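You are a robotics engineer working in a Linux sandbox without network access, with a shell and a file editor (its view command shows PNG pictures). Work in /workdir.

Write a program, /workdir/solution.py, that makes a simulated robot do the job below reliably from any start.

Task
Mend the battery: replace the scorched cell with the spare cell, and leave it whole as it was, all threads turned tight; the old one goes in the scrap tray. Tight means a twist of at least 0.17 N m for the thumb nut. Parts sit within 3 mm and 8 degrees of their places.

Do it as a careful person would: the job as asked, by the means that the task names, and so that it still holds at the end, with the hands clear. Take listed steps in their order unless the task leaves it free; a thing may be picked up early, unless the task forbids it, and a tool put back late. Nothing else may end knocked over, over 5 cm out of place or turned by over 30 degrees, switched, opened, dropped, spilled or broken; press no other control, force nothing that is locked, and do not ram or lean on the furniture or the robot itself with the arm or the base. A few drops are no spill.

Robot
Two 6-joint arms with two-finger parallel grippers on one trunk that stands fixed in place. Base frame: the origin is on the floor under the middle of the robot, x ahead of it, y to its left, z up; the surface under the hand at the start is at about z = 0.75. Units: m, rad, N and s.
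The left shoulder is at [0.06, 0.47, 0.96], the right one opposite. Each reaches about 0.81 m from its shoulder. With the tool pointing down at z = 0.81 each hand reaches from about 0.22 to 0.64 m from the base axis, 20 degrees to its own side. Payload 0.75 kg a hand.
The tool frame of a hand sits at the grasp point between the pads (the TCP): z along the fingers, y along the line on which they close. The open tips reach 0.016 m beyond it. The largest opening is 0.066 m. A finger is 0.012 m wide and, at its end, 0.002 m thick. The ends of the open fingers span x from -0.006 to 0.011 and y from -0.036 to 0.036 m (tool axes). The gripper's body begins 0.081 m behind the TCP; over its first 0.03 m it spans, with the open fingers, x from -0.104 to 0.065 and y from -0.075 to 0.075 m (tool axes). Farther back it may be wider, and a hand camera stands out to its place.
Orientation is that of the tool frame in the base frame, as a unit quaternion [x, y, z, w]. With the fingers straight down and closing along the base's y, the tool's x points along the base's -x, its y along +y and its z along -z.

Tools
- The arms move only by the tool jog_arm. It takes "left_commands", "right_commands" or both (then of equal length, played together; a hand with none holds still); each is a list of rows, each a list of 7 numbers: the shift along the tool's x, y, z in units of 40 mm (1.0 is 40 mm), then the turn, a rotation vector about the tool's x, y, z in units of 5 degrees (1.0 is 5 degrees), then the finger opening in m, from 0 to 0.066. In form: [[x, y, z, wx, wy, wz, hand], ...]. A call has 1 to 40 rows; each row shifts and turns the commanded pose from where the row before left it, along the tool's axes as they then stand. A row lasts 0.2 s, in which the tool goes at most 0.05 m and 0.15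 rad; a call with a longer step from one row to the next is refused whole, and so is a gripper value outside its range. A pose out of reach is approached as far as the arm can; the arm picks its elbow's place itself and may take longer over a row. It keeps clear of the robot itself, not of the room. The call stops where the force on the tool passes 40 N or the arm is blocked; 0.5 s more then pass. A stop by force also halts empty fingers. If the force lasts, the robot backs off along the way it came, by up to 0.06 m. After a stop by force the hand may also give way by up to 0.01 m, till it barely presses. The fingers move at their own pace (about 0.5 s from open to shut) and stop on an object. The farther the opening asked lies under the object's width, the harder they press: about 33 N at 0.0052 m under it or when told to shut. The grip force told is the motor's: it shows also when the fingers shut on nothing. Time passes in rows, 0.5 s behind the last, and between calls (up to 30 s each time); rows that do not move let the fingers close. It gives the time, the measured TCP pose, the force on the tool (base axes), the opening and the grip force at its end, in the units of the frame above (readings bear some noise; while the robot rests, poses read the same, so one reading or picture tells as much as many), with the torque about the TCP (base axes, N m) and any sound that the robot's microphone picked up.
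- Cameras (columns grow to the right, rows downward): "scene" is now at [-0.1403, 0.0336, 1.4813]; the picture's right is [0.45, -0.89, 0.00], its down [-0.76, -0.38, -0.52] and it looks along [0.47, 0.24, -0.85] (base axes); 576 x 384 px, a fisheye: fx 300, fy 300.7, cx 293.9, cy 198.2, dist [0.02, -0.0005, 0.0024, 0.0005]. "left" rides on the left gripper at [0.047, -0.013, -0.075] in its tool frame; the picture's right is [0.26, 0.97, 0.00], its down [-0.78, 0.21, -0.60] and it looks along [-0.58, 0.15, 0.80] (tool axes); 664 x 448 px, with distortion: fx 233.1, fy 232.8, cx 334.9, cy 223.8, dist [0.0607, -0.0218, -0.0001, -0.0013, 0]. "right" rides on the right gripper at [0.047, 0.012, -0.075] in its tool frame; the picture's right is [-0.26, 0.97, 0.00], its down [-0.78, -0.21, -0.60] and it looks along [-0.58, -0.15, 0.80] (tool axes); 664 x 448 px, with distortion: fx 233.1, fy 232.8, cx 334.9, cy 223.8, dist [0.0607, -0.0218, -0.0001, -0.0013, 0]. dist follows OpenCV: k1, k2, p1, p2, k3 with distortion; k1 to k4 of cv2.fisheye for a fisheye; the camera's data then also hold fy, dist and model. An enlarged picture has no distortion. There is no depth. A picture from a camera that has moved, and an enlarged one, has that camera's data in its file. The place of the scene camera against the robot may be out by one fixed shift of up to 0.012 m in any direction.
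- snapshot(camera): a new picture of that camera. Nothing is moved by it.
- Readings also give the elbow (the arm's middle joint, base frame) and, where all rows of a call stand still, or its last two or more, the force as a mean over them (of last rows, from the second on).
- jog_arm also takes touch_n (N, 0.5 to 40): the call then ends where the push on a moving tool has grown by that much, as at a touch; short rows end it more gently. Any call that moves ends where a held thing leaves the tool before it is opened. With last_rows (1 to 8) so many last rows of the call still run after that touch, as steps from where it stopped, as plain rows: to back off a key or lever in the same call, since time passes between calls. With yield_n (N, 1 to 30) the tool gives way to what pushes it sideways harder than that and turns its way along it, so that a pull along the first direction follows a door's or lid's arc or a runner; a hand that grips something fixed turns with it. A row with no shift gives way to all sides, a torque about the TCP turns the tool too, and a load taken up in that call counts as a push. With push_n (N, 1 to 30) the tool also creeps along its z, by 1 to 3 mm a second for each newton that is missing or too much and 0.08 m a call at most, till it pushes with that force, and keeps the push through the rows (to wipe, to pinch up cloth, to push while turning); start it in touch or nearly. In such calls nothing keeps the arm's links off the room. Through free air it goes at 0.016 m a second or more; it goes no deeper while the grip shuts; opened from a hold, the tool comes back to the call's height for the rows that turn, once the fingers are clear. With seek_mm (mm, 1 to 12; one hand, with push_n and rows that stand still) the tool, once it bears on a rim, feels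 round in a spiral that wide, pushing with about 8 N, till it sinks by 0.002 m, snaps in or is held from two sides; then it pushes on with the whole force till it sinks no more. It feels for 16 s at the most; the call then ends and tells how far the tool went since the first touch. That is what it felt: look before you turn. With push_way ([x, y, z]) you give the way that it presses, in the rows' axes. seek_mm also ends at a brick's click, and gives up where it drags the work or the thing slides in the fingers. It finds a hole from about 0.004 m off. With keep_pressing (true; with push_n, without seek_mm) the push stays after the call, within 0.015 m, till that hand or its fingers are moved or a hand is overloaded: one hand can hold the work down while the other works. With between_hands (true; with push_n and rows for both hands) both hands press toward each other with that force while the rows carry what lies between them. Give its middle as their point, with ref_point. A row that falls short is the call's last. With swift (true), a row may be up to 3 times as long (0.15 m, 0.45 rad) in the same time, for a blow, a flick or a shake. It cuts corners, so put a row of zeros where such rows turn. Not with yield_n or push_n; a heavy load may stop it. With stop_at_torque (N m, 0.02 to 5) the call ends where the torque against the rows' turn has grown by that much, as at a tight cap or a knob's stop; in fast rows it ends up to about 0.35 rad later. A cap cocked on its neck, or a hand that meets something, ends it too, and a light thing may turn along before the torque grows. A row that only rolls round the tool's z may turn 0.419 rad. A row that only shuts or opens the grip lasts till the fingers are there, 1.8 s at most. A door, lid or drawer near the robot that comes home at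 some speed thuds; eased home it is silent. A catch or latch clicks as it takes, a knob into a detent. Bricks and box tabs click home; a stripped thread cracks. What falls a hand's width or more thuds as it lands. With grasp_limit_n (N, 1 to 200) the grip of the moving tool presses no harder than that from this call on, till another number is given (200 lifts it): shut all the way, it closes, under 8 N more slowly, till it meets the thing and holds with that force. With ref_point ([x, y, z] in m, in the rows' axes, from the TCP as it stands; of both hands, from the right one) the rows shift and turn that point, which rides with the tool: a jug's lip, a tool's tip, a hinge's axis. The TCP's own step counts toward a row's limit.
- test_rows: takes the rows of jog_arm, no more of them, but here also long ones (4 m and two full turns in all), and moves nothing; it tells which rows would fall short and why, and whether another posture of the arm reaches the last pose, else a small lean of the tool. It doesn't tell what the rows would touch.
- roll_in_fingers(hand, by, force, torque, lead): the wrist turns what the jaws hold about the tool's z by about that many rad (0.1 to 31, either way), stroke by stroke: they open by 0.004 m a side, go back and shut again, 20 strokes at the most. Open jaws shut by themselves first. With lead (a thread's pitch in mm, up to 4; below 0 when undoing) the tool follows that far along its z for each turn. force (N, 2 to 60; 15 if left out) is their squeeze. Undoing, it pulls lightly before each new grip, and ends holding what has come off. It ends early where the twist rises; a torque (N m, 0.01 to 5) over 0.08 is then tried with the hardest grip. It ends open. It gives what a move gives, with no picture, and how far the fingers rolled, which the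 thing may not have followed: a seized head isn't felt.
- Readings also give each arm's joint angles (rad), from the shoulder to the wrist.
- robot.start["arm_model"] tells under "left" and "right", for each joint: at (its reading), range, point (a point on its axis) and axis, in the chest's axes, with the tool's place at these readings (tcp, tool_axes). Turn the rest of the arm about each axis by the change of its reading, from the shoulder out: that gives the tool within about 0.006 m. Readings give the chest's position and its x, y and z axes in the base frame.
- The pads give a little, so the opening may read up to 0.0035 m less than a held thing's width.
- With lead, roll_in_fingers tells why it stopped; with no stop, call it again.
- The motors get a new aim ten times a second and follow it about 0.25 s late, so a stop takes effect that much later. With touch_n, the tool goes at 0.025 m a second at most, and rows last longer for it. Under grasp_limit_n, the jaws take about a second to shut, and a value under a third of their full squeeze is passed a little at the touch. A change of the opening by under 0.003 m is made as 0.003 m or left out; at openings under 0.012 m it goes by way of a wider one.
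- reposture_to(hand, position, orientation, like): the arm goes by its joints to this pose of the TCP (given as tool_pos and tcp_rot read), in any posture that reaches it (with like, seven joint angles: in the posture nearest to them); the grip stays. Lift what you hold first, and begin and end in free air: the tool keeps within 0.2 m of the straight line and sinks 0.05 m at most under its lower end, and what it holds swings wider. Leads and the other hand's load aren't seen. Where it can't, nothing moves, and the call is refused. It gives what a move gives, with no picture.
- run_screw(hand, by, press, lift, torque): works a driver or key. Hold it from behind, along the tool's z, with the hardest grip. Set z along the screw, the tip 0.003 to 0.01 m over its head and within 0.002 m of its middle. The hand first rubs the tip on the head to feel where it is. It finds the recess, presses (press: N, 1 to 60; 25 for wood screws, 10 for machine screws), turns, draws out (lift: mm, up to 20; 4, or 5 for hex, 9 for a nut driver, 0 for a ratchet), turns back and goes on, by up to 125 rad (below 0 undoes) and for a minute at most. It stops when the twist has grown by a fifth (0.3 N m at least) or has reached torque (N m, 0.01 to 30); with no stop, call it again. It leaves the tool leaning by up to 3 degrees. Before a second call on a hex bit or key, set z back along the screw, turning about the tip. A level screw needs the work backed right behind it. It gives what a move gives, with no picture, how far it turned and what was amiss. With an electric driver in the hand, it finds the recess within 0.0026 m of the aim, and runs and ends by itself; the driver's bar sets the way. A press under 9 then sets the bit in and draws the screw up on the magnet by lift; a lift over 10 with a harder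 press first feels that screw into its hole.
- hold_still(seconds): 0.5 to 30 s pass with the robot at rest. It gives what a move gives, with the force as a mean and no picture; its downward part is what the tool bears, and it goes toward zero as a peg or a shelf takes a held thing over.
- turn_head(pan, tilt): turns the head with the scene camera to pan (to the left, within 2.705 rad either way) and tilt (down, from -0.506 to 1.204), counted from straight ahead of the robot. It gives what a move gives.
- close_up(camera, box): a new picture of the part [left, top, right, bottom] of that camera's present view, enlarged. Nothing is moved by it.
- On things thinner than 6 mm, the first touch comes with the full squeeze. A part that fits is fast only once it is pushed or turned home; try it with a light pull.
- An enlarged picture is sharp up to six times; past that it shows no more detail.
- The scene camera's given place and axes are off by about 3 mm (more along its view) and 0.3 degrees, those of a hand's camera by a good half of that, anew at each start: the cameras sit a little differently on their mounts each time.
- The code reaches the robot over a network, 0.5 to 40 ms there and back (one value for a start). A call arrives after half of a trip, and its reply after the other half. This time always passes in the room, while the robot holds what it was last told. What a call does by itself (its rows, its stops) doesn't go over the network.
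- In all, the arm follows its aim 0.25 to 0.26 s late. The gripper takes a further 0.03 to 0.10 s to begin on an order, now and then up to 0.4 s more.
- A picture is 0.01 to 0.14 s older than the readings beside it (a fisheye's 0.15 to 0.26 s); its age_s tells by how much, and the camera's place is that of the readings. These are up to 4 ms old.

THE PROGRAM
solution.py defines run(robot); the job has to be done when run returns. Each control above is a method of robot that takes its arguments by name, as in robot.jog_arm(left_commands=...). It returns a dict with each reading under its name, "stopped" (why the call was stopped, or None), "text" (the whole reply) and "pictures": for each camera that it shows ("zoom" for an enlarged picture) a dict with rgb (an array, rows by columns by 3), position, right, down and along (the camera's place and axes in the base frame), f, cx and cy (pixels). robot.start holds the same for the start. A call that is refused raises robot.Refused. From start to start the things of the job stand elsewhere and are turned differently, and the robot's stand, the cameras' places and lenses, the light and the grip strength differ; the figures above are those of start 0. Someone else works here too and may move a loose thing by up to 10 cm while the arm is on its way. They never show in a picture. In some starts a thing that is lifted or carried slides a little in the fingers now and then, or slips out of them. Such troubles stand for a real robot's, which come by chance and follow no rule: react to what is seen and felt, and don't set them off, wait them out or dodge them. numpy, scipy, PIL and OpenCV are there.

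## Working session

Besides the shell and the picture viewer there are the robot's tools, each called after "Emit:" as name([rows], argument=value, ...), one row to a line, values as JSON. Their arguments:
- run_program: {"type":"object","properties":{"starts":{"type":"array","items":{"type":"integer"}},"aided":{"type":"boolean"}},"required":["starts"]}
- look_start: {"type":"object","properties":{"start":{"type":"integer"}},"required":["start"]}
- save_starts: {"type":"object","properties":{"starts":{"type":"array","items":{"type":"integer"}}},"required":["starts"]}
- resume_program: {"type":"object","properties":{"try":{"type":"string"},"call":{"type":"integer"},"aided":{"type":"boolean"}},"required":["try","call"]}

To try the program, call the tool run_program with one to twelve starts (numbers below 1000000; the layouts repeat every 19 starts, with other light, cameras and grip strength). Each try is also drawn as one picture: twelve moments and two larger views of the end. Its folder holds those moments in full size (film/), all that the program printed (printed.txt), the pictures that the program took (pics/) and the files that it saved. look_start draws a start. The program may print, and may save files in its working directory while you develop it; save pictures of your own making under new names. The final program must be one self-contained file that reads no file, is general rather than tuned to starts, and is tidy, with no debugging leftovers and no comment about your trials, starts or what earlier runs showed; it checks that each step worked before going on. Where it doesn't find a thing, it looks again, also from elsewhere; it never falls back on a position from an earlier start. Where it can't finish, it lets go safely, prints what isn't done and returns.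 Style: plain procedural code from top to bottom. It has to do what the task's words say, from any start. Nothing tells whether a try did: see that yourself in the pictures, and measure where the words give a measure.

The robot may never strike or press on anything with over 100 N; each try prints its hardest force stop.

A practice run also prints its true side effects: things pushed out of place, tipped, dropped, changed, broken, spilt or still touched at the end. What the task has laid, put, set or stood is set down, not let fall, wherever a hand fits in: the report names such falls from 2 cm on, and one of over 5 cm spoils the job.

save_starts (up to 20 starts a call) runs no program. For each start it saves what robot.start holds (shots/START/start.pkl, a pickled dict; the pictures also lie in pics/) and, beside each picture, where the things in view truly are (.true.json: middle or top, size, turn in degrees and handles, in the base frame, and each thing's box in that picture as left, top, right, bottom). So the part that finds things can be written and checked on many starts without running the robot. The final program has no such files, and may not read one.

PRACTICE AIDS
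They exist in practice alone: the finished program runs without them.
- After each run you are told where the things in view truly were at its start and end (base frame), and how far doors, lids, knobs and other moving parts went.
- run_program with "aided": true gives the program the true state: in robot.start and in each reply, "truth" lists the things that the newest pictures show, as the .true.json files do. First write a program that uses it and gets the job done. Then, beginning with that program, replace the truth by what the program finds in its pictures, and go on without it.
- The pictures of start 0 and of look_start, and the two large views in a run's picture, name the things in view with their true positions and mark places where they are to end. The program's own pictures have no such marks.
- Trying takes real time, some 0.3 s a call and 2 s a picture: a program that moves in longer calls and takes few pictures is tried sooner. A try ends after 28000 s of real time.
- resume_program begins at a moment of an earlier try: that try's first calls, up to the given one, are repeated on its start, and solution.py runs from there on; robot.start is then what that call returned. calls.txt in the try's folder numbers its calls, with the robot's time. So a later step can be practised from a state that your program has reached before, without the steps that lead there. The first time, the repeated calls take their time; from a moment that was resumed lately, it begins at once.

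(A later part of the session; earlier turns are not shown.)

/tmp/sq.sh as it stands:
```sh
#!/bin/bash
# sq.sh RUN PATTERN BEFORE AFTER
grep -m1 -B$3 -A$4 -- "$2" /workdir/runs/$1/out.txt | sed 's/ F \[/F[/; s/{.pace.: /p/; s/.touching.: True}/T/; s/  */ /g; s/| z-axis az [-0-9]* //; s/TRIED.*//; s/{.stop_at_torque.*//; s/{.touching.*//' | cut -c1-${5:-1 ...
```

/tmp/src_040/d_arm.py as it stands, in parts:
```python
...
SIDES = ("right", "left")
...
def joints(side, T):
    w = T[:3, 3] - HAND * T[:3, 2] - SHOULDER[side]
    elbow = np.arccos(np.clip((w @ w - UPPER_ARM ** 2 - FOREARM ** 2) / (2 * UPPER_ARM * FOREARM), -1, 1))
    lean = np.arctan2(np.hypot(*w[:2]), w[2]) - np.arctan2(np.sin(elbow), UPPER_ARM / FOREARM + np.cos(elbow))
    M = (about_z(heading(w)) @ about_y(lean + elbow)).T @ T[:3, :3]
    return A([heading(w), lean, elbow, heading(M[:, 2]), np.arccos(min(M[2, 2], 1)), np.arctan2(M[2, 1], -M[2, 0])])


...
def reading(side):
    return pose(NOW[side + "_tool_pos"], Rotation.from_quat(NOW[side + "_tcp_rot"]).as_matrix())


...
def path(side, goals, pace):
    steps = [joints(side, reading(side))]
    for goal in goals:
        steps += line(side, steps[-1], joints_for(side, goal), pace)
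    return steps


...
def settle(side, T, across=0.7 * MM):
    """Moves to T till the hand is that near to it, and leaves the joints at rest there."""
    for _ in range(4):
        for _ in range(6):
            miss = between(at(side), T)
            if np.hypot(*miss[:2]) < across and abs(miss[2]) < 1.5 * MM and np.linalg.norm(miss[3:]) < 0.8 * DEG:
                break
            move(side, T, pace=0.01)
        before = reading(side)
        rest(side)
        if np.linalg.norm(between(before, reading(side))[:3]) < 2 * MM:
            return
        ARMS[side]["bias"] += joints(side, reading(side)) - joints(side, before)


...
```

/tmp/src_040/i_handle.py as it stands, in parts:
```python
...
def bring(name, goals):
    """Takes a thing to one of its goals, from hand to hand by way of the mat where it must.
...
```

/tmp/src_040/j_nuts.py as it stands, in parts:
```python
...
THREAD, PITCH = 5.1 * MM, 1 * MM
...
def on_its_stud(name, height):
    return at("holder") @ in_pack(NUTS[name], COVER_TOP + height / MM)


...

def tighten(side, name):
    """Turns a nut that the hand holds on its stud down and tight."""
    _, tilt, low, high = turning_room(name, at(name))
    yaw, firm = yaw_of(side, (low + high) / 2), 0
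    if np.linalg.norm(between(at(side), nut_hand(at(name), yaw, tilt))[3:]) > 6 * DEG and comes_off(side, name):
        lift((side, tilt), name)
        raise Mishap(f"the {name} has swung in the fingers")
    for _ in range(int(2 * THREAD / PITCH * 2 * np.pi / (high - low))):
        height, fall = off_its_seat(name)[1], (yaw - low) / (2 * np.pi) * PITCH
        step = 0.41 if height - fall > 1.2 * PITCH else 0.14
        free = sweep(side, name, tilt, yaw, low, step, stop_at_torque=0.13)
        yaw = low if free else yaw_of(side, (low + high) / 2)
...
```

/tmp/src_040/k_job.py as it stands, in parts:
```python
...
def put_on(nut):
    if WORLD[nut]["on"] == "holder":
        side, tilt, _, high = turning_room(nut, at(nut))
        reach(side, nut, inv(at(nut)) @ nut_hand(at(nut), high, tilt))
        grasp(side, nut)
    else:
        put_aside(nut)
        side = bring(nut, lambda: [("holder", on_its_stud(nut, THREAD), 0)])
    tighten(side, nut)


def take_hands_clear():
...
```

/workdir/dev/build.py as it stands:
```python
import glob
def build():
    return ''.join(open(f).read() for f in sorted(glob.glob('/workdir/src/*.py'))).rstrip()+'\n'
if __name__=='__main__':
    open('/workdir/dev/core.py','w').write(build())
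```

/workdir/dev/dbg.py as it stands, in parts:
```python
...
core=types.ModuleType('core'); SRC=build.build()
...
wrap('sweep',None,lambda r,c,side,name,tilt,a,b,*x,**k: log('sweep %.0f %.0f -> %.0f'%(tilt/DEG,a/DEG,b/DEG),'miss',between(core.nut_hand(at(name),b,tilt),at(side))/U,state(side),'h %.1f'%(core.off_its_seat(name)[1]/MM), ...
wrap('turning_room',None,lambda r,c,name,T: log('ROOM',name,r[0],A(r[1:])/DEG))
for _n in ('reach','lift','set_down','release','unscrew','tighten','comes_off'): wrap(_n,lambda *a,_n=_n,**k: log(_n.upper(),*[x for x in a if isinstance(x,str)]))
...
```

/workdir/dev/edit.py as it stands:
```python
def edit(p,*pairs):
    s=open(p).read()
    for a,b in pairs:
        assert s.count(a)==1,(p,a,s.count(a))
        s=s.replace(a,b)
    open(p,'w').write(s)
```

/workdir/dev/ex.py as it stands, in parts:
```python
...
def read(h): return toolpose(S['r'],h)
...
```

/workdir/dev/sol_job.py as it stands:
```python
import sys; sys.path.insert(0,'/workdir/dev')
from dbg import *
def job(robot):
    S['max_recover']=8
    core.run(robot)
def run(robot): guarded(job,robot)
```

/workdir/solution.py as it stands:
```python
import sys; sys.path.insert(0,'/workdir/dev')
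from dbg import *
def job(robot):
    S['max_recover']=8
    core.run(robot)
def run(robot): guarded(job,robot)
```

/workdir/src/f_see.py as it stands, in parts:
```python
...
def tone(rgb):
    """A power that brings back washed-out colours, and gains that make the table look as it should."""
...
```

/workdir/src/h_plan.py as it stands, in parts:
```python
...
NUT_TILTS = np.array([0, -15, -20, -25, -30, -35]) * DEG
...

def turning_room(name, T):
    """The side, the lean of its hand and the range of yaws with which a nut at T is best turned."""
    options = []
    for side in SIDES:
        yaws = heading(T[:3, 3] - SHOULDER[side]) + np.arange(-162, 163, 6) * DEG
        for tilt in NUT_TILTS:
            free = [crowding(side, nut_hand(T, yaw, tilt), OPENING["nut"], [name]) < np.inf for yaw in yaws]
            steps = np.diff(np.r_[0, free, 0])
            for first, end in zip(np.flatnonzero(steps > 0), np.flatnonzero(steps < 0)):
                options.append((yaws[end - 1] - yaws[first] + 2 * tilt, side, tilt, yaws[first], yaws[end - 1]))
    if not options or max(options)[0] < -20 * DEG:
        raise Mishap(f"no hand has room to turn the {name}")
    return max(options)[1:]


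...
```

View /workdir/pics/m2.png

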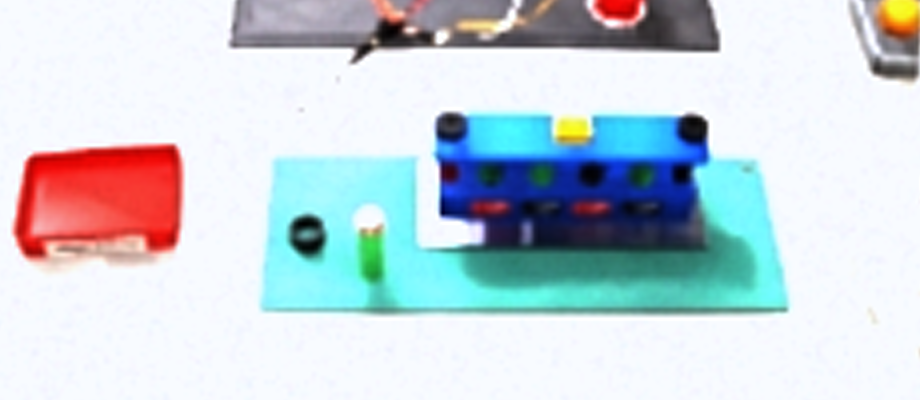

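```bash
cd /workdir && grep -h "ROOM nut on the red\|PLAN nut on the red" runs/040_start131/out.txt runs/040_start112/out.txt | sed 's/  */ /g' | cut -c1-220; /tmp/sq.sh 040_start131 "STEP put_on nut on the red" 0 22 200 | grep "look\|SET\|LIFT"
```

```text
 12 22.3 ROOM nut on the red post right [-30. -2.6 99.4]
 227 371.6 PLAN nut on the red post 80 right from (493.4 -30.3 916.2 yaw 100 lean -30 q [ 37 65 24 28 79 -62]) to mat (424.0 -71.1 777.2 yaw 15 lean -29 q [ 54 52 78 -34 32 68]) True cpu 0.7
 680 839.2 ROOM nut on the red post right [-30. -8. 94.]
 680 839.2 PLAN nut on the red post 1 right from (418.0 -72.5 777.1 yaw 15 lean -30 q [ 54 51 80 -35 31 70]) to holder (489.3 -30.0 867.3 yaw 94 lean -30 q [ 37 62 39 30 64 -64]) True cpu 0.3
 716 873.1 ROOM nut on the red post right [-35. -8.1 99.9]
 725 883.8 PLAN nut on the red post 80 right from (258.5 -332.0 1092.6 yaw 35 lean -1 q [35 -8 92 1 97 2]) to mat (423.5 17.6 778.9 yaw 30 lean -25 q [ 56 63 54 -16 42 39]) True cpu 1.1
 740 898.3 ROOM nut on the red post right [-30. -8. 94.]
 740 898.3 PLAN nut on the red post 1 right from (424.7 19.0 777.1 yaw 30 lean -30 q [ 56 62 58 -20 35 44]) to holder (488.5 -29.9 867.3 yaw 94 lean -30 q [ 37 62 39 30 65 -64]) True cpu 0.3
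 769 924.4 ROOM nut on the red post right [-30. -7.8 94.2]
 12 23.5 ROOM nut on the red post right [-30. -8.1 93.9]
 225 371.9 PLAN nut on the red post 80 right from (479.7 -30.8 915.2 yaw 92 lean -30 q [ 38 58 37 28 70 -58]) to mat (336.0 16.1 772.8 yaw 90 lean -29 q [ 53 55 74 34 32 -60]) True cpu 0.6
 628 796.1 ROOM nut on the red post right [-35. -13.4 106.6]
 628 796.1 PLAN nut on the red post 1 right from (340.5 19.6 770.8 yaw 90 lean -35 q [ 52 56 75 48 29 -74]) to holder (482.0 -30.2 866.9 yaw 107 lean -35 q [ 35 66 34 36 72 -78]) True cpu 0.3
 655 820.4 ROOM nut on the red post right [-35. -13.4 106.6]
 682 844.2 look#168 right d [ 0.9 0.4 -0.6 0.3 0.5 -0.3] holder[ 1.1 -0.6 0. 0. 0. -0.6] Nred[ 1.5 0.9 -0. -0. 0. -2.7] | mat 104/105 holder 411/446 first 67/68 second 32/32 board 13/21 cover 20/40 Nr
 684 845.7 look#169 right d [-0.2 0.9 0.5 -0.1 0.1 -0. ] holder[-0.2 1.1 0. 0. 0. -0.5] Nred[ 0.1 1.2 0. 0. 0. -0.1] | mat 92/92 holder 241/260 first 70/70 second 16/16 board 5/12 cover 3/22 Nred 90/9
 686 846.9 look#170 right d [ 0.1 -0.7 -0. 0. -0.2 -0.1] holder[-0.1 -0.7 0. -0. 0. -0. ] Nred[-0.1 -0.7 0. 0. 0. -0.1] | mat 90/90 holder 226/256 first 69/69 second 16/16 board 4/11 cover 3/22 Nred 9
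 688 848.2 look#171 right d [-0.1 0.6 -0. 0. 0.1 0. ] | mat 90/90 holder 231/256 first 69/69 second 16/16 board 3/10 cover 3/22 Nred 93/97
 691 850.2 look#172 right d [ 0.7 -0.9 -1.6 -0. -0.8 -0.1] Nred[-0.3 -0.3 -0. 0. -0. -1.8] | mat 72/74 holder 183/217 first 82/82 second 20/21 board 13/45 cover 16/17 Nred 184/207
```

```bash
cd /workdir && export OMP_NUM_THREADS=1 && cat > /tmp/e44.py <<'EOF'
exec(open('dev/edit.py').read())
edit('src/d_arm.py',
('''        ARMS[side]["bias"] += joints(side, reading(side)) - joints(side, before)''','''        ARMS[side]["bias"] += 0.6 * (joints(side, reading(side)) - joints(side, before))'''))
edit('src/h_plan.py',
('''def turning_room(name, T):
    """The side, the lean of its hand and the range of yaws with which a nut at T is best turned."""
    options = []
    for side in SIDES:
''','''def turning_room(name, T, sides=SIDES, tilts=NUT_TILTS):
    """The side, the lean of its hand and the range of yaws with which a nut at T is best turned."""
    options = []
    for side in sides:
'''),
('''        for tilt in NUT_TILTS:
            free =''','''        for tilt in tilts:
            free ='''))
edit('src/j_nuts.py',
('''def tighten(side, name):
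    """Turns a nut that the hand holds on its stud down and tight."""
    _, tilt, low, high = turning_room(name, at(name))
''','''def tighten(side, name, tilt):
    """Turns a nut that the hand holds on its stud down and tight."""
    low, high = turning_room(name, at(name), [side], [tilt])[2:]
'''))
edit('src/k_job.py',
('''        side = bring(nut, lambda: [("holder", on_its_stud(nut, THREAD), 0)])
    tighten(side, nut)
''','''        bring(nut, lambda: [("holder", on_its_stud(nut, THREAD), 0)])
        side, tilt = WORLD[nut]["way"]
    tighten(side, nut, tilt)
'''))
EOF
python /tmp/e44.py; sed -i "s/wrap('turning_room',None,lambda r,c,name,T: /wrap('turning_room',None,lambda r,c,name,*a: /" dev/dbg.py; grep -n "mount\|balance" dev/dry.py; /tmp/dry1.sh 028_start74
```

```text
028_start74: scorched-right scorched-left spare-right time 903.4000000000555 calls 384 cpu 14.362644801 
```

Emit:
save_starts(starts=[1000,1001,1002,1003,1004,1005,1006,1007,1008,1009,1010,1011,1012,1013,1014,1015,1016,1017,1018,1019])

```text
shots/1000: start.pkl, pics/000_scene.true.json, pics/000_right.true.json, pics/000_left.true.json
shots/1001: start.pkl, pics/000_scene.true.json, pics/000_right.true.json, pics/000_left.true.json
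shots/1002: start.pkl, pics/000_scene.true.json, pics/000_right.true.json, pics/000_left.true.json
shots/1003: start.pkl, pics/000_scene.true.json, pics/000_right.true.json, pics/000_left.true.json
shots/1004: start.pkl, pics/000_scene.true.json, pics/000_right.true.json, pics/000_left.true.json
shots/1005: start.pkl, pics/000_scene.true.json, pics/000_right.true.json, pics/000_left.true.json
shots/1006: start.pkl, pics/000_scene.true.json, pics/000_right.true.json, pics/000_left.true.json
shots/1007: start.pkl, pics/000_scene.true.json, pics/000_right.true.json, pics/000_left.true.json
shots/1008: start.pkl, pics/000_scene.true.json, pics/000_right.true.json, pics/000_left.true.json
shots/1009: start.pkl, pics/000_scene.true.json, pics/000_right.true.json, pics/000_left.true.json
shots/1010: start.pkl, pics/000_scene.true.json, pics/000_right.true.json, pics/000_left.true.json
shots/1011: start.pkl, pics/000_scene.true.json, pics/000_right.true.json, pics/000_left.true.json
shots/1012: start.pkl, pics/000_scene.true.json, pics/000_right.true.json, pics/000_left.true.json
shots/1013: start.pkl, pics/000_scene.true.json, pics/000_right.true.json, pics/000_left.true.json
shots/1014: start.pkl, pics/000_scene.true.json, pics/000_right.true.json, pics/000_left.true.json
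shots/1015: start.pkl, pics/000_scene.true.json, pics/000_right.true.json, pics/000_left.true.json
shots/1016: start.pkl, pics/000_scene.true.json, pics/000_right.true.json, pics/000_left.true.json
shots/1017: start.pkl, pics/000_scene.true.json, pics/000_right.true.json, pics/000_left.true.json
shots/1018: start.pkl, pics/000_scene.true.json, pics/000_right.true.json, pics/000_left.true.json
shots/1019: start.pkl, pics/000_scene.true.json, pics/000_right.true.json, pics/000_left.true.json
```

```bash
ls /workdir/shots/1000 /workdir/shots/1000/pics
```

```text
/workdir/shots/1000:
pics
start.pkl

/workdir/shots/1000/pics:
000_left.json
000_left.png
000_left.true.json
000_right.json
000_right.png
000_right.true.json
000_scene.json
000_scene.png
000_scene.true.json
```

```bash
cd /workdir && export OMP_NUM_THREADS=1 && cat > dev/t45.py <<'EOF'
import sys,glob,json; sys.path.insert(0,'/workdir/dev')
from dbg import *
from PIL import Image
rows=[]; seen=set()
for r in sorted(glob.glob('runs/0[2-4]*_start*'))+sorted(glob.glob('shots/*')):
    n=int(r.split('start')[-1].split('_')[0].split('/')[-1])
    if n in seen: continue
    try: v=[np.asarray(Image.open(r+'/pics/000_%s.png'%c).convert('RGB')) for c in ('scene','left','right')]
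    except Exception as e: continue
    seen.add(n)
    for k,a in enumerate(v):
        p,g=core.tone(a); G=a.astype(np.float32).mean(-1); lev=np.percentile(G,85)
        hp=G-cv2.GaussianBlur(G,(0,0),1.5); noise=np.median(np.abs(hp[G>0.7*lev]))/lev*100
        g1=np.hypot(cv2.Sobel(G,-1,1,0),cv2.Sobel(G,-1,0,1)); B=cv2.GaussianBlur(G,(0,0),2); g2=np.hypot(cv2.Sobel(B,-1,1,0),cv2.Sobel(B,-1,0,1))
        m=g1>np.percentile(g1,99)
        rows.append([n,k,r.startswith('runs'),lev,(a.max(-1)>=252).mean()*100,100*g[0]/g[2],100*g[1]*2/(g[0]+g[2]),noise,10*g1[m].mean()/g2[m].mean()])
rows=A(rows); print(len(seen))
for j,name in zip(range(3,9),'level clipped R/B G noise sharp'.split()):
    for cam in (rows[:,1]==0,rows[:,1]>0):
        R=rows[cam]; o=np.argsort(R[:,j]); f=lambda I:' '.join('%d%s%s:%.1f'%(R[i,0],'slr'[int(R[i,1])],'' if R[i,2] else '*',R[i,j]) for i in I)
        print(name,'|',f(o[:4]),'| med %.1f |'%np.median(R[:,j]),f(o[-5:]))
EOF
python dev/t45.py
```

```text
144
level | 229s:125.7 76s:126.3 53s:132.0 26s:135.0 | med 175.7 | 223s:214.0 119s:215.0 5s*:226.0 38s:231.3 113s:255.0
level | 226l:125.7 237l:126.0 48l:136.0 220r:139.3 | med 175.8 | 98l:217.3 62r:217.3 232l:219.7 65l:220.7 222r:227.7
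clipped | 28s:0.0 26s:0.0 34s:0.0 44s:0.0 | med 0.0 | 5s*:5.4 8s*:6.3 42s:7.4 38s:10.3 113s:43.8
clipped | 45l:0.0 49l:0.0 48l:0.0 47r:0.0 | med 0.0 | 6l*:1.3 232l:2.0 70l:2.4 42l:3.1 222r:6.0
R/B | 59s:89.3 233s:90.3 44s:91.9 26s:92.2 | med 99.3 | 38s:109.8 87s:110.2 245s:110.2 103s:111.4 231s:127.0
R/B | 22r:71.5 9l*:87.1 224r:87.7 229r:88.3 | med 98.7 | 48r:110.8 264l:111.8 3l*:112.4 48l:117.2 64l:118.2
G | 231s:94.7 25s:96.1 124s:97.4 103s:97.4 | med 99.9 | 216s:102.1 228s:102.1 203s:102.3 98s:102.4 4s*:102.5
G | 64l:94.7 56r:96.1 124r:96.4 202r:97.1 | med 99.6 | 98r:102.1 237l:102.4 230l:102.4 74l:102.6 4l*:102.7
noise | 113s:0.2 41s:0.2 87s:0.3 7s*:0.3 | med 0.6 | 236s:1.1 50s:1.2 34s:1.2 1s*:1.2 76s:1.5
noise | 50l:0.3 1l*:0.3 103l:0.3 1013r*:0.3 | med 0.5 | 1007r*:1.0 233l:1.0 212l:1.1 19l:1.1 43l:1.1
sharp | 219s:24.2 55s:24.4 98s:24.4 135s:24.5 | med 28.2 | 96s:34.1 229s:34.2 221s:34.9 1s*:35.0 1003s*:35.8
sharp | 18l*:18.2 210l:18.4 131l:18.5 26l:18.5 | med 27.2 | 13l*:38.0 43l:38.2 22l:38.6 34r:39.8 44r:41.4
```

```bash
cd /workdir && cp dev/sol_job.py solution.py; rm -rf /tmp/src_041; cp -r src /tmp/src_041
```

```text
(no output)
```

Emit:
run_program(starts=[113,119,110,111,114,115,117,118,120,122,125,126])

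```text
start 113: the program ran to its end; ended at 1157 s after 754 calls; force stops 0; side effects: none; picture: runs/042_start113/film.png
truly, at the start (base frame, m): lithium cell middle [0.45, -0.053, 0.798], turned -90.0 degrees; lithium cell middle [0.45, -0.091, 0.798], turned -90.0 degrees; spare cell middle [0.389, 0.035, 0.788], turned 174.0 degrees; lithium cell middle [0.45, -0.167, 0.798], turned -90.0 degrees; contact board middle [0.45, -0.11, 0.842], turned -90.0 degrees; pack cover middle [0.45, -0.11, 0.837], turned -90.0 degrees; thumb nut middle [0.45, -0.022, 0.848], turned -90.0 degrees; thumb nut middle [0.45, -0.198, 0.848], turned -90.0 degrees; scorched cell middle [0.45, -0.129, 0.798], turned -90.0 degrees; scrap top [0.453, 0.252, 0.754], turned -86.0 degrees; scrap tray middle [0.453, 0.252, 0.764], turned -86.0 degrees; repair board middle [0.43, -0.08, 0.76], turned -90.0 degrees; battery pack holder middle [0.45, -0.11, 0.801], turned -90.0 degrees; barrel power plug middle [0.62, 0.047, 0.761], turned -124.0 degrees; motor power cord middle [0.613, 0.242, 0.758]; barrel power jack middle [0.646, 0.029, 0.76], turned -124.0 degrees
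truly, at the end (base frame, m): spare cell middle [0.445, -0.125, 0.798], turned -145.0 degrees; lithium cell middle [0.447, -0.163, 0.798], turned -87.0 degrees; contact board middle [0.444, -0.106, 0.842], turned -87.0 degrees; pack cover middle [0.444, -0.106, 0.837], turned -87.0 degrees; thumb nut middle [0.44, -0.018, 0.848], turned -68.0 degrees; thumb nut middle [0.449, -0.194, 0.848], turned 175.0 degrees; scorched cell middle [0.447, 0.25, 0.763], turned -176.0 degrees; scrap top [0.453, 0.252, 0.754], turned -86.0 degrees; battery pack leaflet middle [0.436, -0.552, 0.883], turned -84.0 degrees; scrap tray middle [0.453, 0.252, 0.764], turned -86.0 degrees; battery pack holder middle [0.445, -0.106, 0.801], turned -87.0 degrees

start 119: the program ran to its end; ended at 1248 s after 824 calls; force stops 0; side effects: none; picture: runs/042_start119/film.png
truly, at the start (base frame, m): lithium cell middle [0.45, -0.041, 0.798], turned -90.0 degrees; spare cell middle [0.462, 0.115, 0.788], turned -81.0 degrees; lithium cell middle [0.45, -0.117, 0.798], turned -90.0 degrees; contact board middle [0.45, -0.06, 0.842], turned -90.0 degrees; pack cover middle [0.45, -0.06, 0.837], turned -90.0 degrees; thumb nut middle [0.45, 0.028, 0.848], turned -90.0 degrees; thumb nut middle [0.45, -0.148, 0.848], turned -90.0 degrees; scorched cell middle [0.45, -0.079, 0.798], turned -90.0 degrees; scrap top [0.397, 0.284, 0.754], turned -99.0 degrees; battery pack holder middle [0.45, -0.06, 0.801], turned -90.0 degrees; repair board middle [0.43, -0.03, 0.76], turned -90.0 degrees; scrap tray middle [0.397, 0.284, 0.764], turned -99.0 degrees; table tennis ball middle [0.687, -0.13, 0.816], turned -90.0 degrees; small plastic cup middle [0.687, -0.13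, 0.774], turned -90.0 degrees; taped wire joint middle [0.641, 0.046, 0.755], turned -104.0 degrees; barrel power plug middle [0.62, 0.097, 0.761], turned -124.0 degrees
truly, at the end (base frame, m): contact board middle [0.448, -0.057, 0.842], turned -85.0 degrees; pack cover middle [0.448, -0.057, 0.837], turned -85.0 degrees; thumb nut middle [0.441, 0.03, 0.848], turned 19.0 degrees; thumb nut middle [0.455, -0.145, 0.848], turned 1.0 degrees; scorched cell middle [0.396, 0.283, 0.763], turned 172.0 degrees; scrap top [0.397, 0.284, 0.754], turned -99.0 degrees; battery pack leaflet middle [0.435, -0.468, 0.883], turned -87.0 degrees; scrap tray middle [0.397, 0.284, 0.764], turned -99.0 degrees
truly, parts that move: motor shaft turns from 0 (shut) to 360 (open) degrees: 0 at the start, 0 to 0 on the way, 0 at the end
Trouble: the nut on the red post is not where it was thought to be.

start 110: the program ran to its end; ended at 734 s after 585 calls; force stops 0; side effects: none; picture: runs/042_start110/film.png
truly, at the start (base frame, m): spare cell middle [0.451, -0.023, 0.759], turned -91.0 degrees; contact board middle [0.35, -0.16, 0.842], turned -90.0 degrees; pack cover middle [0.35, -0.16, 0.837], turned -90.0 degrees; thumb nut middle [0.35, -0.072, 0.848], turned -90.0 degrees; thumb nut middle [0.35, -0.248, 0.848], turned -90.0 degrees; scrap top [0.252, 0.208, 0.754], turned -76.0 degrees; barrel power plug middle [0.52, -0.003, 0.761], turned -125.0 degrees; scrap tray middle [0.252, 0.208, 0.764], turned -76.0 degrees; repair board middle [0.33, -0.13, 0.76], turned -90.0 degrees; battery pack holder middle [0.35, -0.16, 0.801], turned -90.0 degrees; barrel power jack middle [0.546, -0.021, 0.76], turned -125.0 degrees; motor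 power cord middle [0.513, 0.192, 0.758]; taped wire joint middle [0.541, -0.054, 0.755], turned -104.0 degrees; red spare wire middle [0.579, -0.016, 0.759]; orange extension wire middle [0.584, -0.017, 0.76]; brown extension wire middle [0.585, -0.019, 0.76]
truly, at the end (base frame, m): lithium cell middle [0.352, -0.102, 0.798], turned -91.0 degrees; lithium cell middle [0.352, -0.14, 0.798], turned -91.0 degrees; spare cell middle [0.352, -0.178, 0.798], turned 69.0 degrees; contact board middle [0.352, -0.16, 0.842], turned -91.0 degrees; pack cover middle [0.352, -0.16, 0.837], turned -91.0 degrees; thumb nut middle [0.353, -0.071, 0.848], turned 60.0 degrees; thumb nut middle [0.351, -0.247, 0.848], turned -125.0 degrees; scorched cell middle [0.255, 0.194, 0.763], turned 14.0 degrees; scrap top [0.252, 0.208, 0.754], turned -76.0 degrees; scrap tray middle [0.252, 0.208, 0.764], turned -76.0 degrees; battery pack leaflet middle [0.28, -0.592, 0.883], turned -90.0 degrees; battery pack holder middle [0.352, -0.159, 0.801], turned -91.0 degrees; repair board middle [0.331, -0.129, 0.76], turned -90.0 degrees; table tennis ball middle [0.587, -0.23, 0.816], turned -90.0 degrees; motor power adapter middle [0.597, 0.394, 0.799], turned -90.0 degrees; motor power cord middle [0.513, 0.192, 0.758]
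truly, parts that move: bench power switch turns from -10 (shut) to 10 (open) degrees: 10 at the start, 10 to 10 on the way, 10 at the end; motor shaft turns from 0 (shut) to 360 (open) degrees: 0 at the start, 0 to 0 on the way, 0 at the end

start 111: the program ran to its end; ended at 686 s after 583 calls; force stops 0; side effects: none; picture: runs/042_start111/film.png
truly, at the start (base frame, m): lithium cell middle [0.45, -0.103, 0.798], turned -90.0 degrees; lithium cell middle [0.45, -0.141, 0.798], turned -90.0 degrees; spare cell middle [0.461, 0.045, 0.788], turned -17.0 degrees; lithium cell middle [0.45, -0.217, 0.798], turned -90.0 degrees; contact board middle [0.45, -0.16, 0.842], turned -90.0 degrees; pack cover middle [0.45, -0.16, 0.837], turned -90.0 degrees; thumb nut middle [0.45, -0.072, 0.848], turned -90.0 degrees; thumb nut middle [0.45, -0.248, 0.848], turned -90.0 degrees; scorched cell middle [0.45, -0.179, 0.798], turned -90.0 degrees; scrap top [0.393, 0.189, 0.754], turned -73.0 degrees; scrap tray middle [0.393, 0.189, 0.764], turned -73.0 degrees; battery pack holder middle [0.45, -0.16, 0.801], turned -90.0 degrees; repair board middle [0.43, -0.13, 0.76], turned -90.0 degrees; motor power cord middle [0.613, 0.192, 0.758]; barrel power plug middle [0.62, -0.003, 0.761], turned -124.0 degrees; barrel power jack middle [0.646, -0.021, 0.76], turned -124.0 degrees
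truly, at the end (base frame, m): lithium cell middle [0.451, -0.141, 0.798], turned -88.0 degrees; spare cell middle [0.453, -0.179, 0.798], turned 26.0 degrees; lithium cell middle [0.454, -0.217, 0.798], turned -88.0 degrees; contact board middle [0.453, -0.16, 0.842], turned -88.0 degrees; pack cover middle [0.453, -0.16, 0.837], turned -88.0 degrees; thumb nut middle [0.449, -0.072, 0.848], turned 39.0 degrees; thumb nut middle [0.455, -0.248, 0.848], turned 123.0 degrees; scorched cell middle [0.395, 0.187, 0.763], turned 17.0 degrees; scrap top [0.393, 0.189, 0.754], turned -73.0 degrees; scrap tray middle [0.393, 0.189, 0.764], turned -73.0 degrees; battery pack leaflet middle [0.411, -0.592, 0.883], turned -94.0 degrees; battery pack holder middle [0.452, -0.16, 0.801], turned -88.0 degrees; repair board middle [0.431, -0.129, 0.76], turned -90.0 degrees
truly, parts that move: motor shaft turns from 0 (shut) to 360 (open) degrees: 0 at the start, 0 to 0 on the way, 0 at the end

start 114: the program ran to its end; ended at 660 s after 540 calls; force stops 0; side effects: none; picture: runs/042_start114/film.png
truly, at the start (base frame, m): lithium cell middle [0.4, -0.053, 0.798], turned -90.0 degrees; lithium cell middle [0.4, -0.091, 0.798], turned -90.0 degrees; spare cell middle [0.316, 0.106, 0.788], turned -173.0 degrees; lithium cell middle [0.4, -0.167, 0.798], turned -90.0 degrees; contact board middle [0.4, -0.11, 0.842], turned -90.0 degrees; pack cover middle [0.4, -0.11, 0.837], turned -90.0 degrees; thumb nut middle [0.4, -0.022, 0.848], turned -90.0 degrees; thumb nut middle [0.4, -0.198, 0.848], turned -90.0 degrees; scorched cell middle [0.4, -0.129, 0.798], turned -90.0 degrees; scrap top [0.329, 0.251, 0.754], turned -89.0 degrees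; battery pack holder middle [0.4, -0.11, 0.801], turned -90.0 degrees; repair board middle [0.38, -0.08, 0.76], turned -90.0 degrees; scrap tray middle [0.329, 0.251, 0.764], turned -89.0 degrees; table tennis ball middle [0.637, -0.18, 0.816], turned -90.0 degrees; taped wire joint middle [0.591, -0.004, 0.755], turned -104.0 degrees; barrel power plug middle [0.57, 0.047, 0.761], turned -124.0 degrees
truly, at the end (base frame, m): contact board middle [0.399, -0.11, 0.842], turned -91.0 degrees; pack cover middle [0.399, -0.11, 0.837], turned -91.0 degrees; thumb nut middle [0.401, -0.022, 0.848], turned 9.0 degrees; thumb nut middle [0.398, -0.198, 0.848], turned -120.0 degrees; scorched cell middle [0.331, 0.247, 0.763], turned 0.0 degrees; scrap top [0.329, 0.251, 0.754], turned -89.0 degrees; battery pack leaflet middle [0.345, -0.516, 0.883], turned -92.0 degrees; scrap tray middle [0.329, 0.251, 0.764], turned -89.0 degrees; battery pack holder middle [0.399, -0.11, 0.801], turned -91.0 degrees; repair board middle [0.381, -0.079, 0.76], turned -90.0 degrees
truly, parts that move: bench power switch turns from -10 (shut) to 10 (open) degrees: 10 at the start, 10 to 10 on the way, 10 at the end

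start 115: the program ran to its end; ended at 658 s after 529 calls; force stops 0; side effects: none; picture: runs/042_start115/film.png
truly, at the start (base frame, m): spare cell middle [0.27, -0.058, 0.788], turned -102.0 degrees; contact board middle [0.35, -0.06, 0.842], turned -90.0 degrees; pack cover middle [0.35, -0.06, 0.837], turned -90.0 degrees; thumb nut middle [0.35, 0.028, 0.848], turned -90.0 degrees; thumb nut middle [0.35, -0.148, 0.848], turned -90.0 degrees; scrap top [0.348, 0.28, 0.754], turned -78.0 degrees; battery pack holder middle [0.35, -0.06, 0.801], turned -90.0 degrees; table tennis ball middle [0.587, -0.13, 0.816], turned -90.0 degrees; repair board middle [0.33, -0.03, 0.76], turned -90.0 degrees; small plastic cup middle [0.587, -0.13, 0.774], turned -90.0 degrees; yellow link wire middle [0.581, -0.044, 0.755]; table tennis ball middle [0.565, -0.395, 0.774], turned -90.0 degrees; battery pack leaflet middle [0.312, -0.513, 0.883], turned -81.0 degrees; white return wire middle [0.588, -0.023, 0.754]; taped wire joint middle [0.541, 0.046, 0.755], turned -104.0 degrees; scrap tray middle [0.348, 0.28, 0.764], turned -78.0 degrees
truly, at the end (base frame, m): contact board middle [0.348, -0.057, 0.842], turned -88.0 degrees; pack cover middle [0.348, -0.058, 0.837], turned -88.0 degrees; thumb nut middle [0.346, 0.031, 0.848], turned -43.0 degrees; thumb nut middle [0.35, -0.145, 0.848], turned -89.0 degrees; scorched cell middle [0.351, 0.279, 0.763], turned 12.0 degrees; scrap top [0.348, 0.28, 0.754], turned -78.0 degrees; battery pack leaflet middle [0.312, -0.513, 0.883], turned -81.0 degrees; scrap tray middle [0.348, 0.28, 0.764], turned -78.0 degrees; motor power cord middle [0.513, 0.292, 0.758]; battery pack holder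 middle [0.348, -0.057, 0.801], turned -88.0 degrees; table tennis ball middle [0.565, -0.395, 0.774], turned -90.0 degrees
truly, parts that move: bench power switch turns from -10 (shut) to 10 (open) degrees: 10 at the start, 10 to 10 on the way, 10 at the end

start 117: the program ran to its end; ended at 686 s after 558 calls; force stops 0; side effects: none; picture: runs/042_start117/film.png
truly, at the start (base frame, m): lithium cell middle [0.4, -0.041, 0.798], turned -90.0 degrees; spare cell middle [0.329, -0.061, 0.788], turned -70.0 degrees; lithium cell middle [0.4, -0.117, 0.798], turned -90.0 degrees; contact board middle [0.4, -0.06, 0.842], turned -90.0 degrees; pack cover middle [0.4, -0.06, 0.837], turned -90.0 degrees; thumb nut middle [0.4, 0.028, 0.848], turned -90.0 degrees; thumb nut middle [0.4, -0.148, 0.848], turned -90.0 degrees; scorched cell middle [0.4, -0.079, 0.798], turned -90.0 degrees; scrap top [0.384, 0.299, 0.754], turned -81.0 degrees; scrap tray middle [0.384, 0.299, 0.764], turned -81.0 degrees; barrel power plug middle [0.57, 0.097, 0.761], turned -124.0 degrees; motor power cord middle [0.563, 0.292, 0.758]; repair board middle [0.38, -0.03, 0.76], turned -90.0 degrees; battery pack holder middle [0.4, -0.06, 0.801], turned -90.0 degrees; taped wire joint middle [0.591, 0.046, 0.755], turned -104.0 degrees; red spare wire middle [0.63, 0.084, 0.759]
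truly, at the end (base frame, m): contact board middle [0.399, -0.058, 0.842], turned -89.0 degrees; pack cover middle [0.399, -0.058, 0.837], turned -89.0 degrees; thumb nut middle [0.396, 0.029, 0.848], turned -30.0 degrees; thumb nut middle [0.401, -0.147, 0.848], turned -134.0 degrees; scorched cell middle [0.375, 0.297, 0.763], turned 9.0 degrees; scrap top [0.384, 0.299, 0.754], turned -81.0 degrees; battery pack leaflet middle [0.389, -0.523, 0.883], turned -89.0 degrees; scrap tray middle [0.384, 0.299, 0.764], turned -81.0 degrees; battery pack holder middle [0.399, -0.059, 0.801], turned -89.0 degrees; motor power cord middle [0.563, 0.292, 0.758]
truly, parts that move: bench power switch turns from -10 (shut) to 10 (open) degrees: 10 at the start, 10 to 10 on the way, 10 at the end

start 118: the program ran to its end; ended at 688 s after 561 calls; force stops 0; side effects: none; picture: runs/042_start118/film.png
truly, at the start (base frame, m): spare cell middle [0.307, 0.08, 0.788], turned -179.0 degrees; contact board middle [0.35, -0.06, 0.842], turned -90.0 degrees; pack cover middle [0.35, -0.06, 0.837], turned -90.0 degrees; thumb nut middle [0.35, 0.028, 0.848], turned -90.0 degrees; thumb nut middle [0.35, -0.148, 0.848], turned -90.0 degrees; scrap top [0.276, 0.273, 0.754], turned -103.0 degrees; battery pack holder middle [0.35, -0.06, 0.801], turned -90.0 degrees; repair board middle [0.33, -0.03, 0.76], turned -90.0 degrees; table tennis ball middle [0.587, -0.13, 0.816], turned -90.0 degrees; scrap tray middle [0.276, 0.273, 0.764], turned -103.0 degrees; small plastic cup middle [0.587, -0.13, 0.774], turned -90.0 degrees; yellow link wire middle [0.581, -0.044, 0.755]; taped wire joint middle [0.541, 0.046, 0.755], turned -104.0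 degrees; white return wire middle [0.588, -0.023, 0.754]; barrel power plug middle [0.52, 0.097, 0.761], turned -124.0 degrees; barrel power jack middle [0.546, 0.079, 0.76], turned -124.0 degrees
truly, at the end (base frame, m): contact board middle [0.353, -0.06, 0.842], turned -88.0 degrees; pack cover middle [0.352, -0.061, 0.837], turned -89.0 degrees; thumb nut middle [0.35, 0.028, 0.848], turned 16.0 degrees; thumb nut middle [0.355, -0.148, 0.848], turned 37.0 degrees; scorched cell middle [0.28, 0.269, 0.763], turned 166.0 degrees; scrap top [0.276, 0.273, 0.754], turned -103.0 degrees; battery pack leaflet middle [0.327, -0.506, 0.883], turned -94.0 degrees; scrap tray middle [0.276, 0.273, 0.764], turned -103.0 degrees; motor power cord middle [0.513, 0.292, 0.758]; battery pack holder middle [0.352, -0.06, 0.801], turned -88.0 degrees; table tennis ball middle [0.565, -0.395, 0.774], turned -90.0 degrees
truly, parts that move: bench power switch turns from -10 (shut) to 10 (open) degrees: 10 at the start, 10 to 10 on the way, 10 at the end

start 120: the program ran to its end; ended at 667 s after 576 calls; force stops 0; side effects: none; picture: runs/042_start120/film.png
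truly, at the start (base frame, m): spare cell middle [0.419, -0.296, 0.782], turned -159.0 degrees; contact board middle [0.35, -0.16, 0.842], turned -90.0 degrees; pack cover middle [0.35, -0.16, 0.837], turned -90.0 degrees; thumb nut middle [0.35, -0.072, 0.848], turned -90.0 degrees; thumb nut middle [0.35, -0.248, 0.848], turned -90.0 degrees; scrap top [0.331, 0.215, 0.754], turned -77.0 degrees; battery pack holder middle [0.35, -0.16, 0.801], turned -90.0 degrees; repair board middle [0.33, -0.13, 0.76], turned -90.0 degrees; scrap tray middle [0.331, 0.215, 0.764], turned -77.0 degrees; barrel power plug middle [0.52, -0.003, 0.761], turned -124.0 degrees; table tennis ball middle [0.587, -0.23, 0.816], turned -90.0 degrees; barrel power jack middle [0.546, -0.021, 0.76], turned -124.0 degrees; taped wire joint middle [0.541, -0.054, 0.755], turned -104.0 degrees; motor power cord middle [0.513, 0.192, 0.758]; small plastic cup middle [0.587, -0.23, 0.774], turned -90.0 degrees; battery pack leaflet middle [0.312, -0.584, 0.883], turned -83.0 degrees
truly, at the end (base frame, m): contact board middle [0.354, -0.156, 0.842], turned -88.0 degrees; pack cover middle [0.354, -0.156, 0.837], turned -88.0 degrees; thumb nut middle [0.349, -0.069, 0.848], turned 17.0 degrees; thumb nut middle [0.357, -0.245, 0.848], turned -66.0 degrees; scorched cell middle [0.333, 0.213, 0.763], turned 13.0 degrees; scrap top [0.331, 0.215, 0.754], turned -77.0 degrees; battery pack leaflet middle [0.312, -0.584, 0.883], turned -83.0 degrees; scrap tray middle [0.331, 0.215, 0.764], turned -77.0 degrees; battery pack holder middle [0.353, -0.157, 0.801], turned -88.0 degrees; repair board middle [0.331, -0.128, 0.76], turned -90.0 degrees; table tennis ball middle [0.587, -0.23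, 0.816], turned -90.0 degrees; motor power cord middle [0.513, 0.192, 0.758]
truly, parts that move: bench power switch turns from -10 (shut) to 10 (open) degrees: 10 at the start, 10 to 10 on the way, 10 at the end; motor shaft turns from 0 (shut) to 360 (open) degrees: 0 at the start, 0 to 0 on the way, 0 at the end

start 122: the program ran to its end; ended at 701 s after 560 calls; force stops 0; side effects: none; picture: runs/042_start122/film.png
truly, at the start (base frame, m): spare cell middle [0.317, 0.079, 0.788], turned 47.0 degrees; contact board middle [0.4, -0.01, 0.842], turned -90.0 degrees; pack cover middle [0.4, -0.01, 0.837], turned -90.0 degrees; thumb nut middle [0.4, 0.078, 0.848], turned -90.0 degrees; thumb nut middle [0.4, -0.098, 0.848], turned -90.0 degrees; scrap top [0.331, 0.344, 0.754], turned -78.0 degrees; battery pack holder middle [0.4, -0.01, 0.801], turned -90.0 degrees; repair board middle [0.38, 0.02, 0.76], turned -90.0 degrees; scrap tray middle [0.331, 0.344, 0.764], turned -78.0 degrees; motor power cord middle [0.563, 0.342, 0.758]; table tennis ball middle [0.637, -0.08, 0.816], turned -90.0 degrees; small plastic cup middle [0.637, -0.08, 0.774], turned -90.0 degrees; yellow link wire middle [0.631, 0.006, 0.755]; white return wire middle [0.638, 0.028, 0.754]; three-wire connector middle [0.699, -0.048, 0.753], turned -18.0 degrees; stepper motor middle [0.698, 0.055, 0.762], turned -70.0 degrees
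truly, at the end (base frame, m): contact board middle [0.4, -0.009, 0.842], turned -90.0 degrees; pack cover middle [0.4, -0.009, 0.837], turned -90.0 degrees; thumb nut middle [0.4, 0.078, 0.848], turned -33.0 degrees; thumb nut middle [0.4, -0.098, 0.848], turned 35.0 degrees; scorched cell middle [0.333, 0.342, 0.763], turned -167.0 degrees; scrap top [0.331, 0.344, 0.754], turned -78.0 degrees; battery pack leaflet middle [0.395, -0.467, 0.883], turned -91.0 degrees; scrap tray middle [0.331, 0.344, 0.764], turned -78.0 degrees
Trouble: the right arm was stopped in row 6 (right hand): the held thing left the tool; the commanded pose is now the measured one.

start 125: the program ran to its end; ended at 672 s after 593 calls; force stops 0; side effects: none; picture: runs/042_start125/film.png
truly, at the start (base frame, m): spare cell middle [0.383, -0.206, 0.788], turned 141.0 degrees; lithium cell middle [0.45, -0.217, 0.798], turned -90.0 degrees; contact board middle [0.45, -0.16, 0.842], turned -90.0 degrees; pack cover middle [0.45, -0.16, 0.837], turned -90.0 degrees; thumb nut middle [0.45, -0.072, 0.848], turned -90.0 degrees; thumb nut middle [0.45, -0.248, 0.848], turned -90.0 degrees; scrap top [0.423, 0.178, 0.754], turned -82.0 degrees; scrap tray middle [0.423, 0.178, 0.764], turned -82.0 degrees; battery pack holder middle [0.45, -0.16, 0.801], turned -90.0 degrees; battery pack leaflet middle [0.44, -0.619, 0.883], turned -97.0 degrees; repair board middle [0.43, -0.13, 0.76], turned -90.0 degrees; table tennis ball middle [0.687, -0.23, 0.816], turned -90.0 degrees; table tennis ball middle [0.665, -0.495, 0.774], turned -90.0 degrees; small plastic cup middle [0.687, -0.23, 0.774], turned -90.0 degrees
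truly, at the end (base frame, m): lithium cell middle [0.449, -0.139, 0.798], turned -89.0 degrees; spare cell middle [0.45, -0.177, 0.798], turned 159.0 degrees; lithium cell middle [0.451, -0.215, 0.798], turned -89.0 degrees; contact board middle [0.45, -0.158, 0.842], turned -89.0 degrees; pack cover middle [0.45, -0.158, 0.837], turned -89.0 degrees; thumb nut middle [0.447, -0.07, 0.848], turned 18.0 degrees; thumb nut middle [0.451, -0.246, 0.848], turned -166.0 degrees; scorched cell middle [0.422, 0.175, 0.763], turned 7.0 degrees; scrap top [0.423, 0.178, 0.754], turned -82.0 degrees; battery pack holder middle [0.449, -0.158, 0.801], turned -89.0 degrees; scrap tray middle [0.423, 0.178, 0.764], turned -82.0 degrees; battery pack leaflet middle [0.44, -0.619, 0.883], turned -97.0 degrees; repair board middle [0.431, -0.129, 0.76], turned -90.0 degrees

start 126: the program ran to its end; ended at 729 s after 592 calls; force stops 0; side effects: none; picture: runs/042_start126/film.png
truly, at the start (base frame, m): spare cell middle [0.448, 0.082, 0.761], turned -96.0 degrees; contact board middle [0.35, -0.11, 0.842], turned -90.0 degrees; pack cover middle [0.35, -0.11, 0.837], turned -90.0 degrees; thumb nut middle [0.35, -0.022, 0.848], turned -90.0 degrees; thumb nut middle [0.35, -0.198, 0.848], turned -90.0 degrees; scrap top [0.319, 0.231, 0.754], turned -57.0 degrees; scrap tray middle [0.319, 0.231, 0.764], turned -57.0 degrees; repair board middle [0.33, -0.08, 0.76], turned -90.0 degrees; barrel power plug middle [0.519, 0.047, 0.76], turned -124.0 degrees; battery pack holder middle [0.35, -0.11, 0.801], turned -90.0 degrees; barrel power jack middle [0.546, 0.029, 0.76], turned -124.0 degrees; motor power cord middle [0.513, 0.242,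 0.758]; taped wire joint middle [0.541, -0.004, 0.755], turned -104.0 degrees; red spare wire middle [0.58, 0.034, 0.76]; orange extension wire middle [0.584, 0.033, 0.76]; brown extension wire middle [0.585, 0.031, 0.76]
truly, at the end (base frame, m): lithium cell middle [0.35, -0.049, 0.798], turned -87.0 degrees; lithium cell middle [0.352, -0.087, 0.798], turned -87.0 degrees; spare cell middle [0.354, -0.124, 0.798], turned 157.0 degrees; lithium cell middle [0.356, -0.162, 0.798], turned -87.0 degrees; contact board middle [0.353, -0.105, 0.842], turned -87.0 degrees; pack cover middle [0.353, -0.105, 0.837], turned -87.0 degrees; thumb nut middle [0.348, -0.018, 0.848], turned 15.0 degrees; thumb nut middle [0.357, -0.193, 0.848], turned 29.0 degrees; scorched cell middle [0.328, 0.234, 0.763], turned -147.0 degrees; scrap top [0.319, 0.23, 0.754], turned -57.0 degrees; battery pack leaflet middle [0.32, -0.527, 0.883], turned -82.0 degrees; scrap tray middle [0.319, 0.23, 0.764], turned -57.0 degrees; battery pack holder middle [0.353, -0.106, 0.801], turned -87.0 degrees; repair board middle [0.331, -0.077, 0.76], turned -90.0 degrees; motor power cord middle [0.513, 0.242, 0.758]
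truly, parts that move: bench power switch turns from -10 (shut) to 10 (open) degrees: 10 at the start, 10 to 10 on the way, 10 at the end; motor shaft turns from 0 (shut) to 360 (open) degrees: 0 at the start, 0 to 0 on the way, 0 at the end
```

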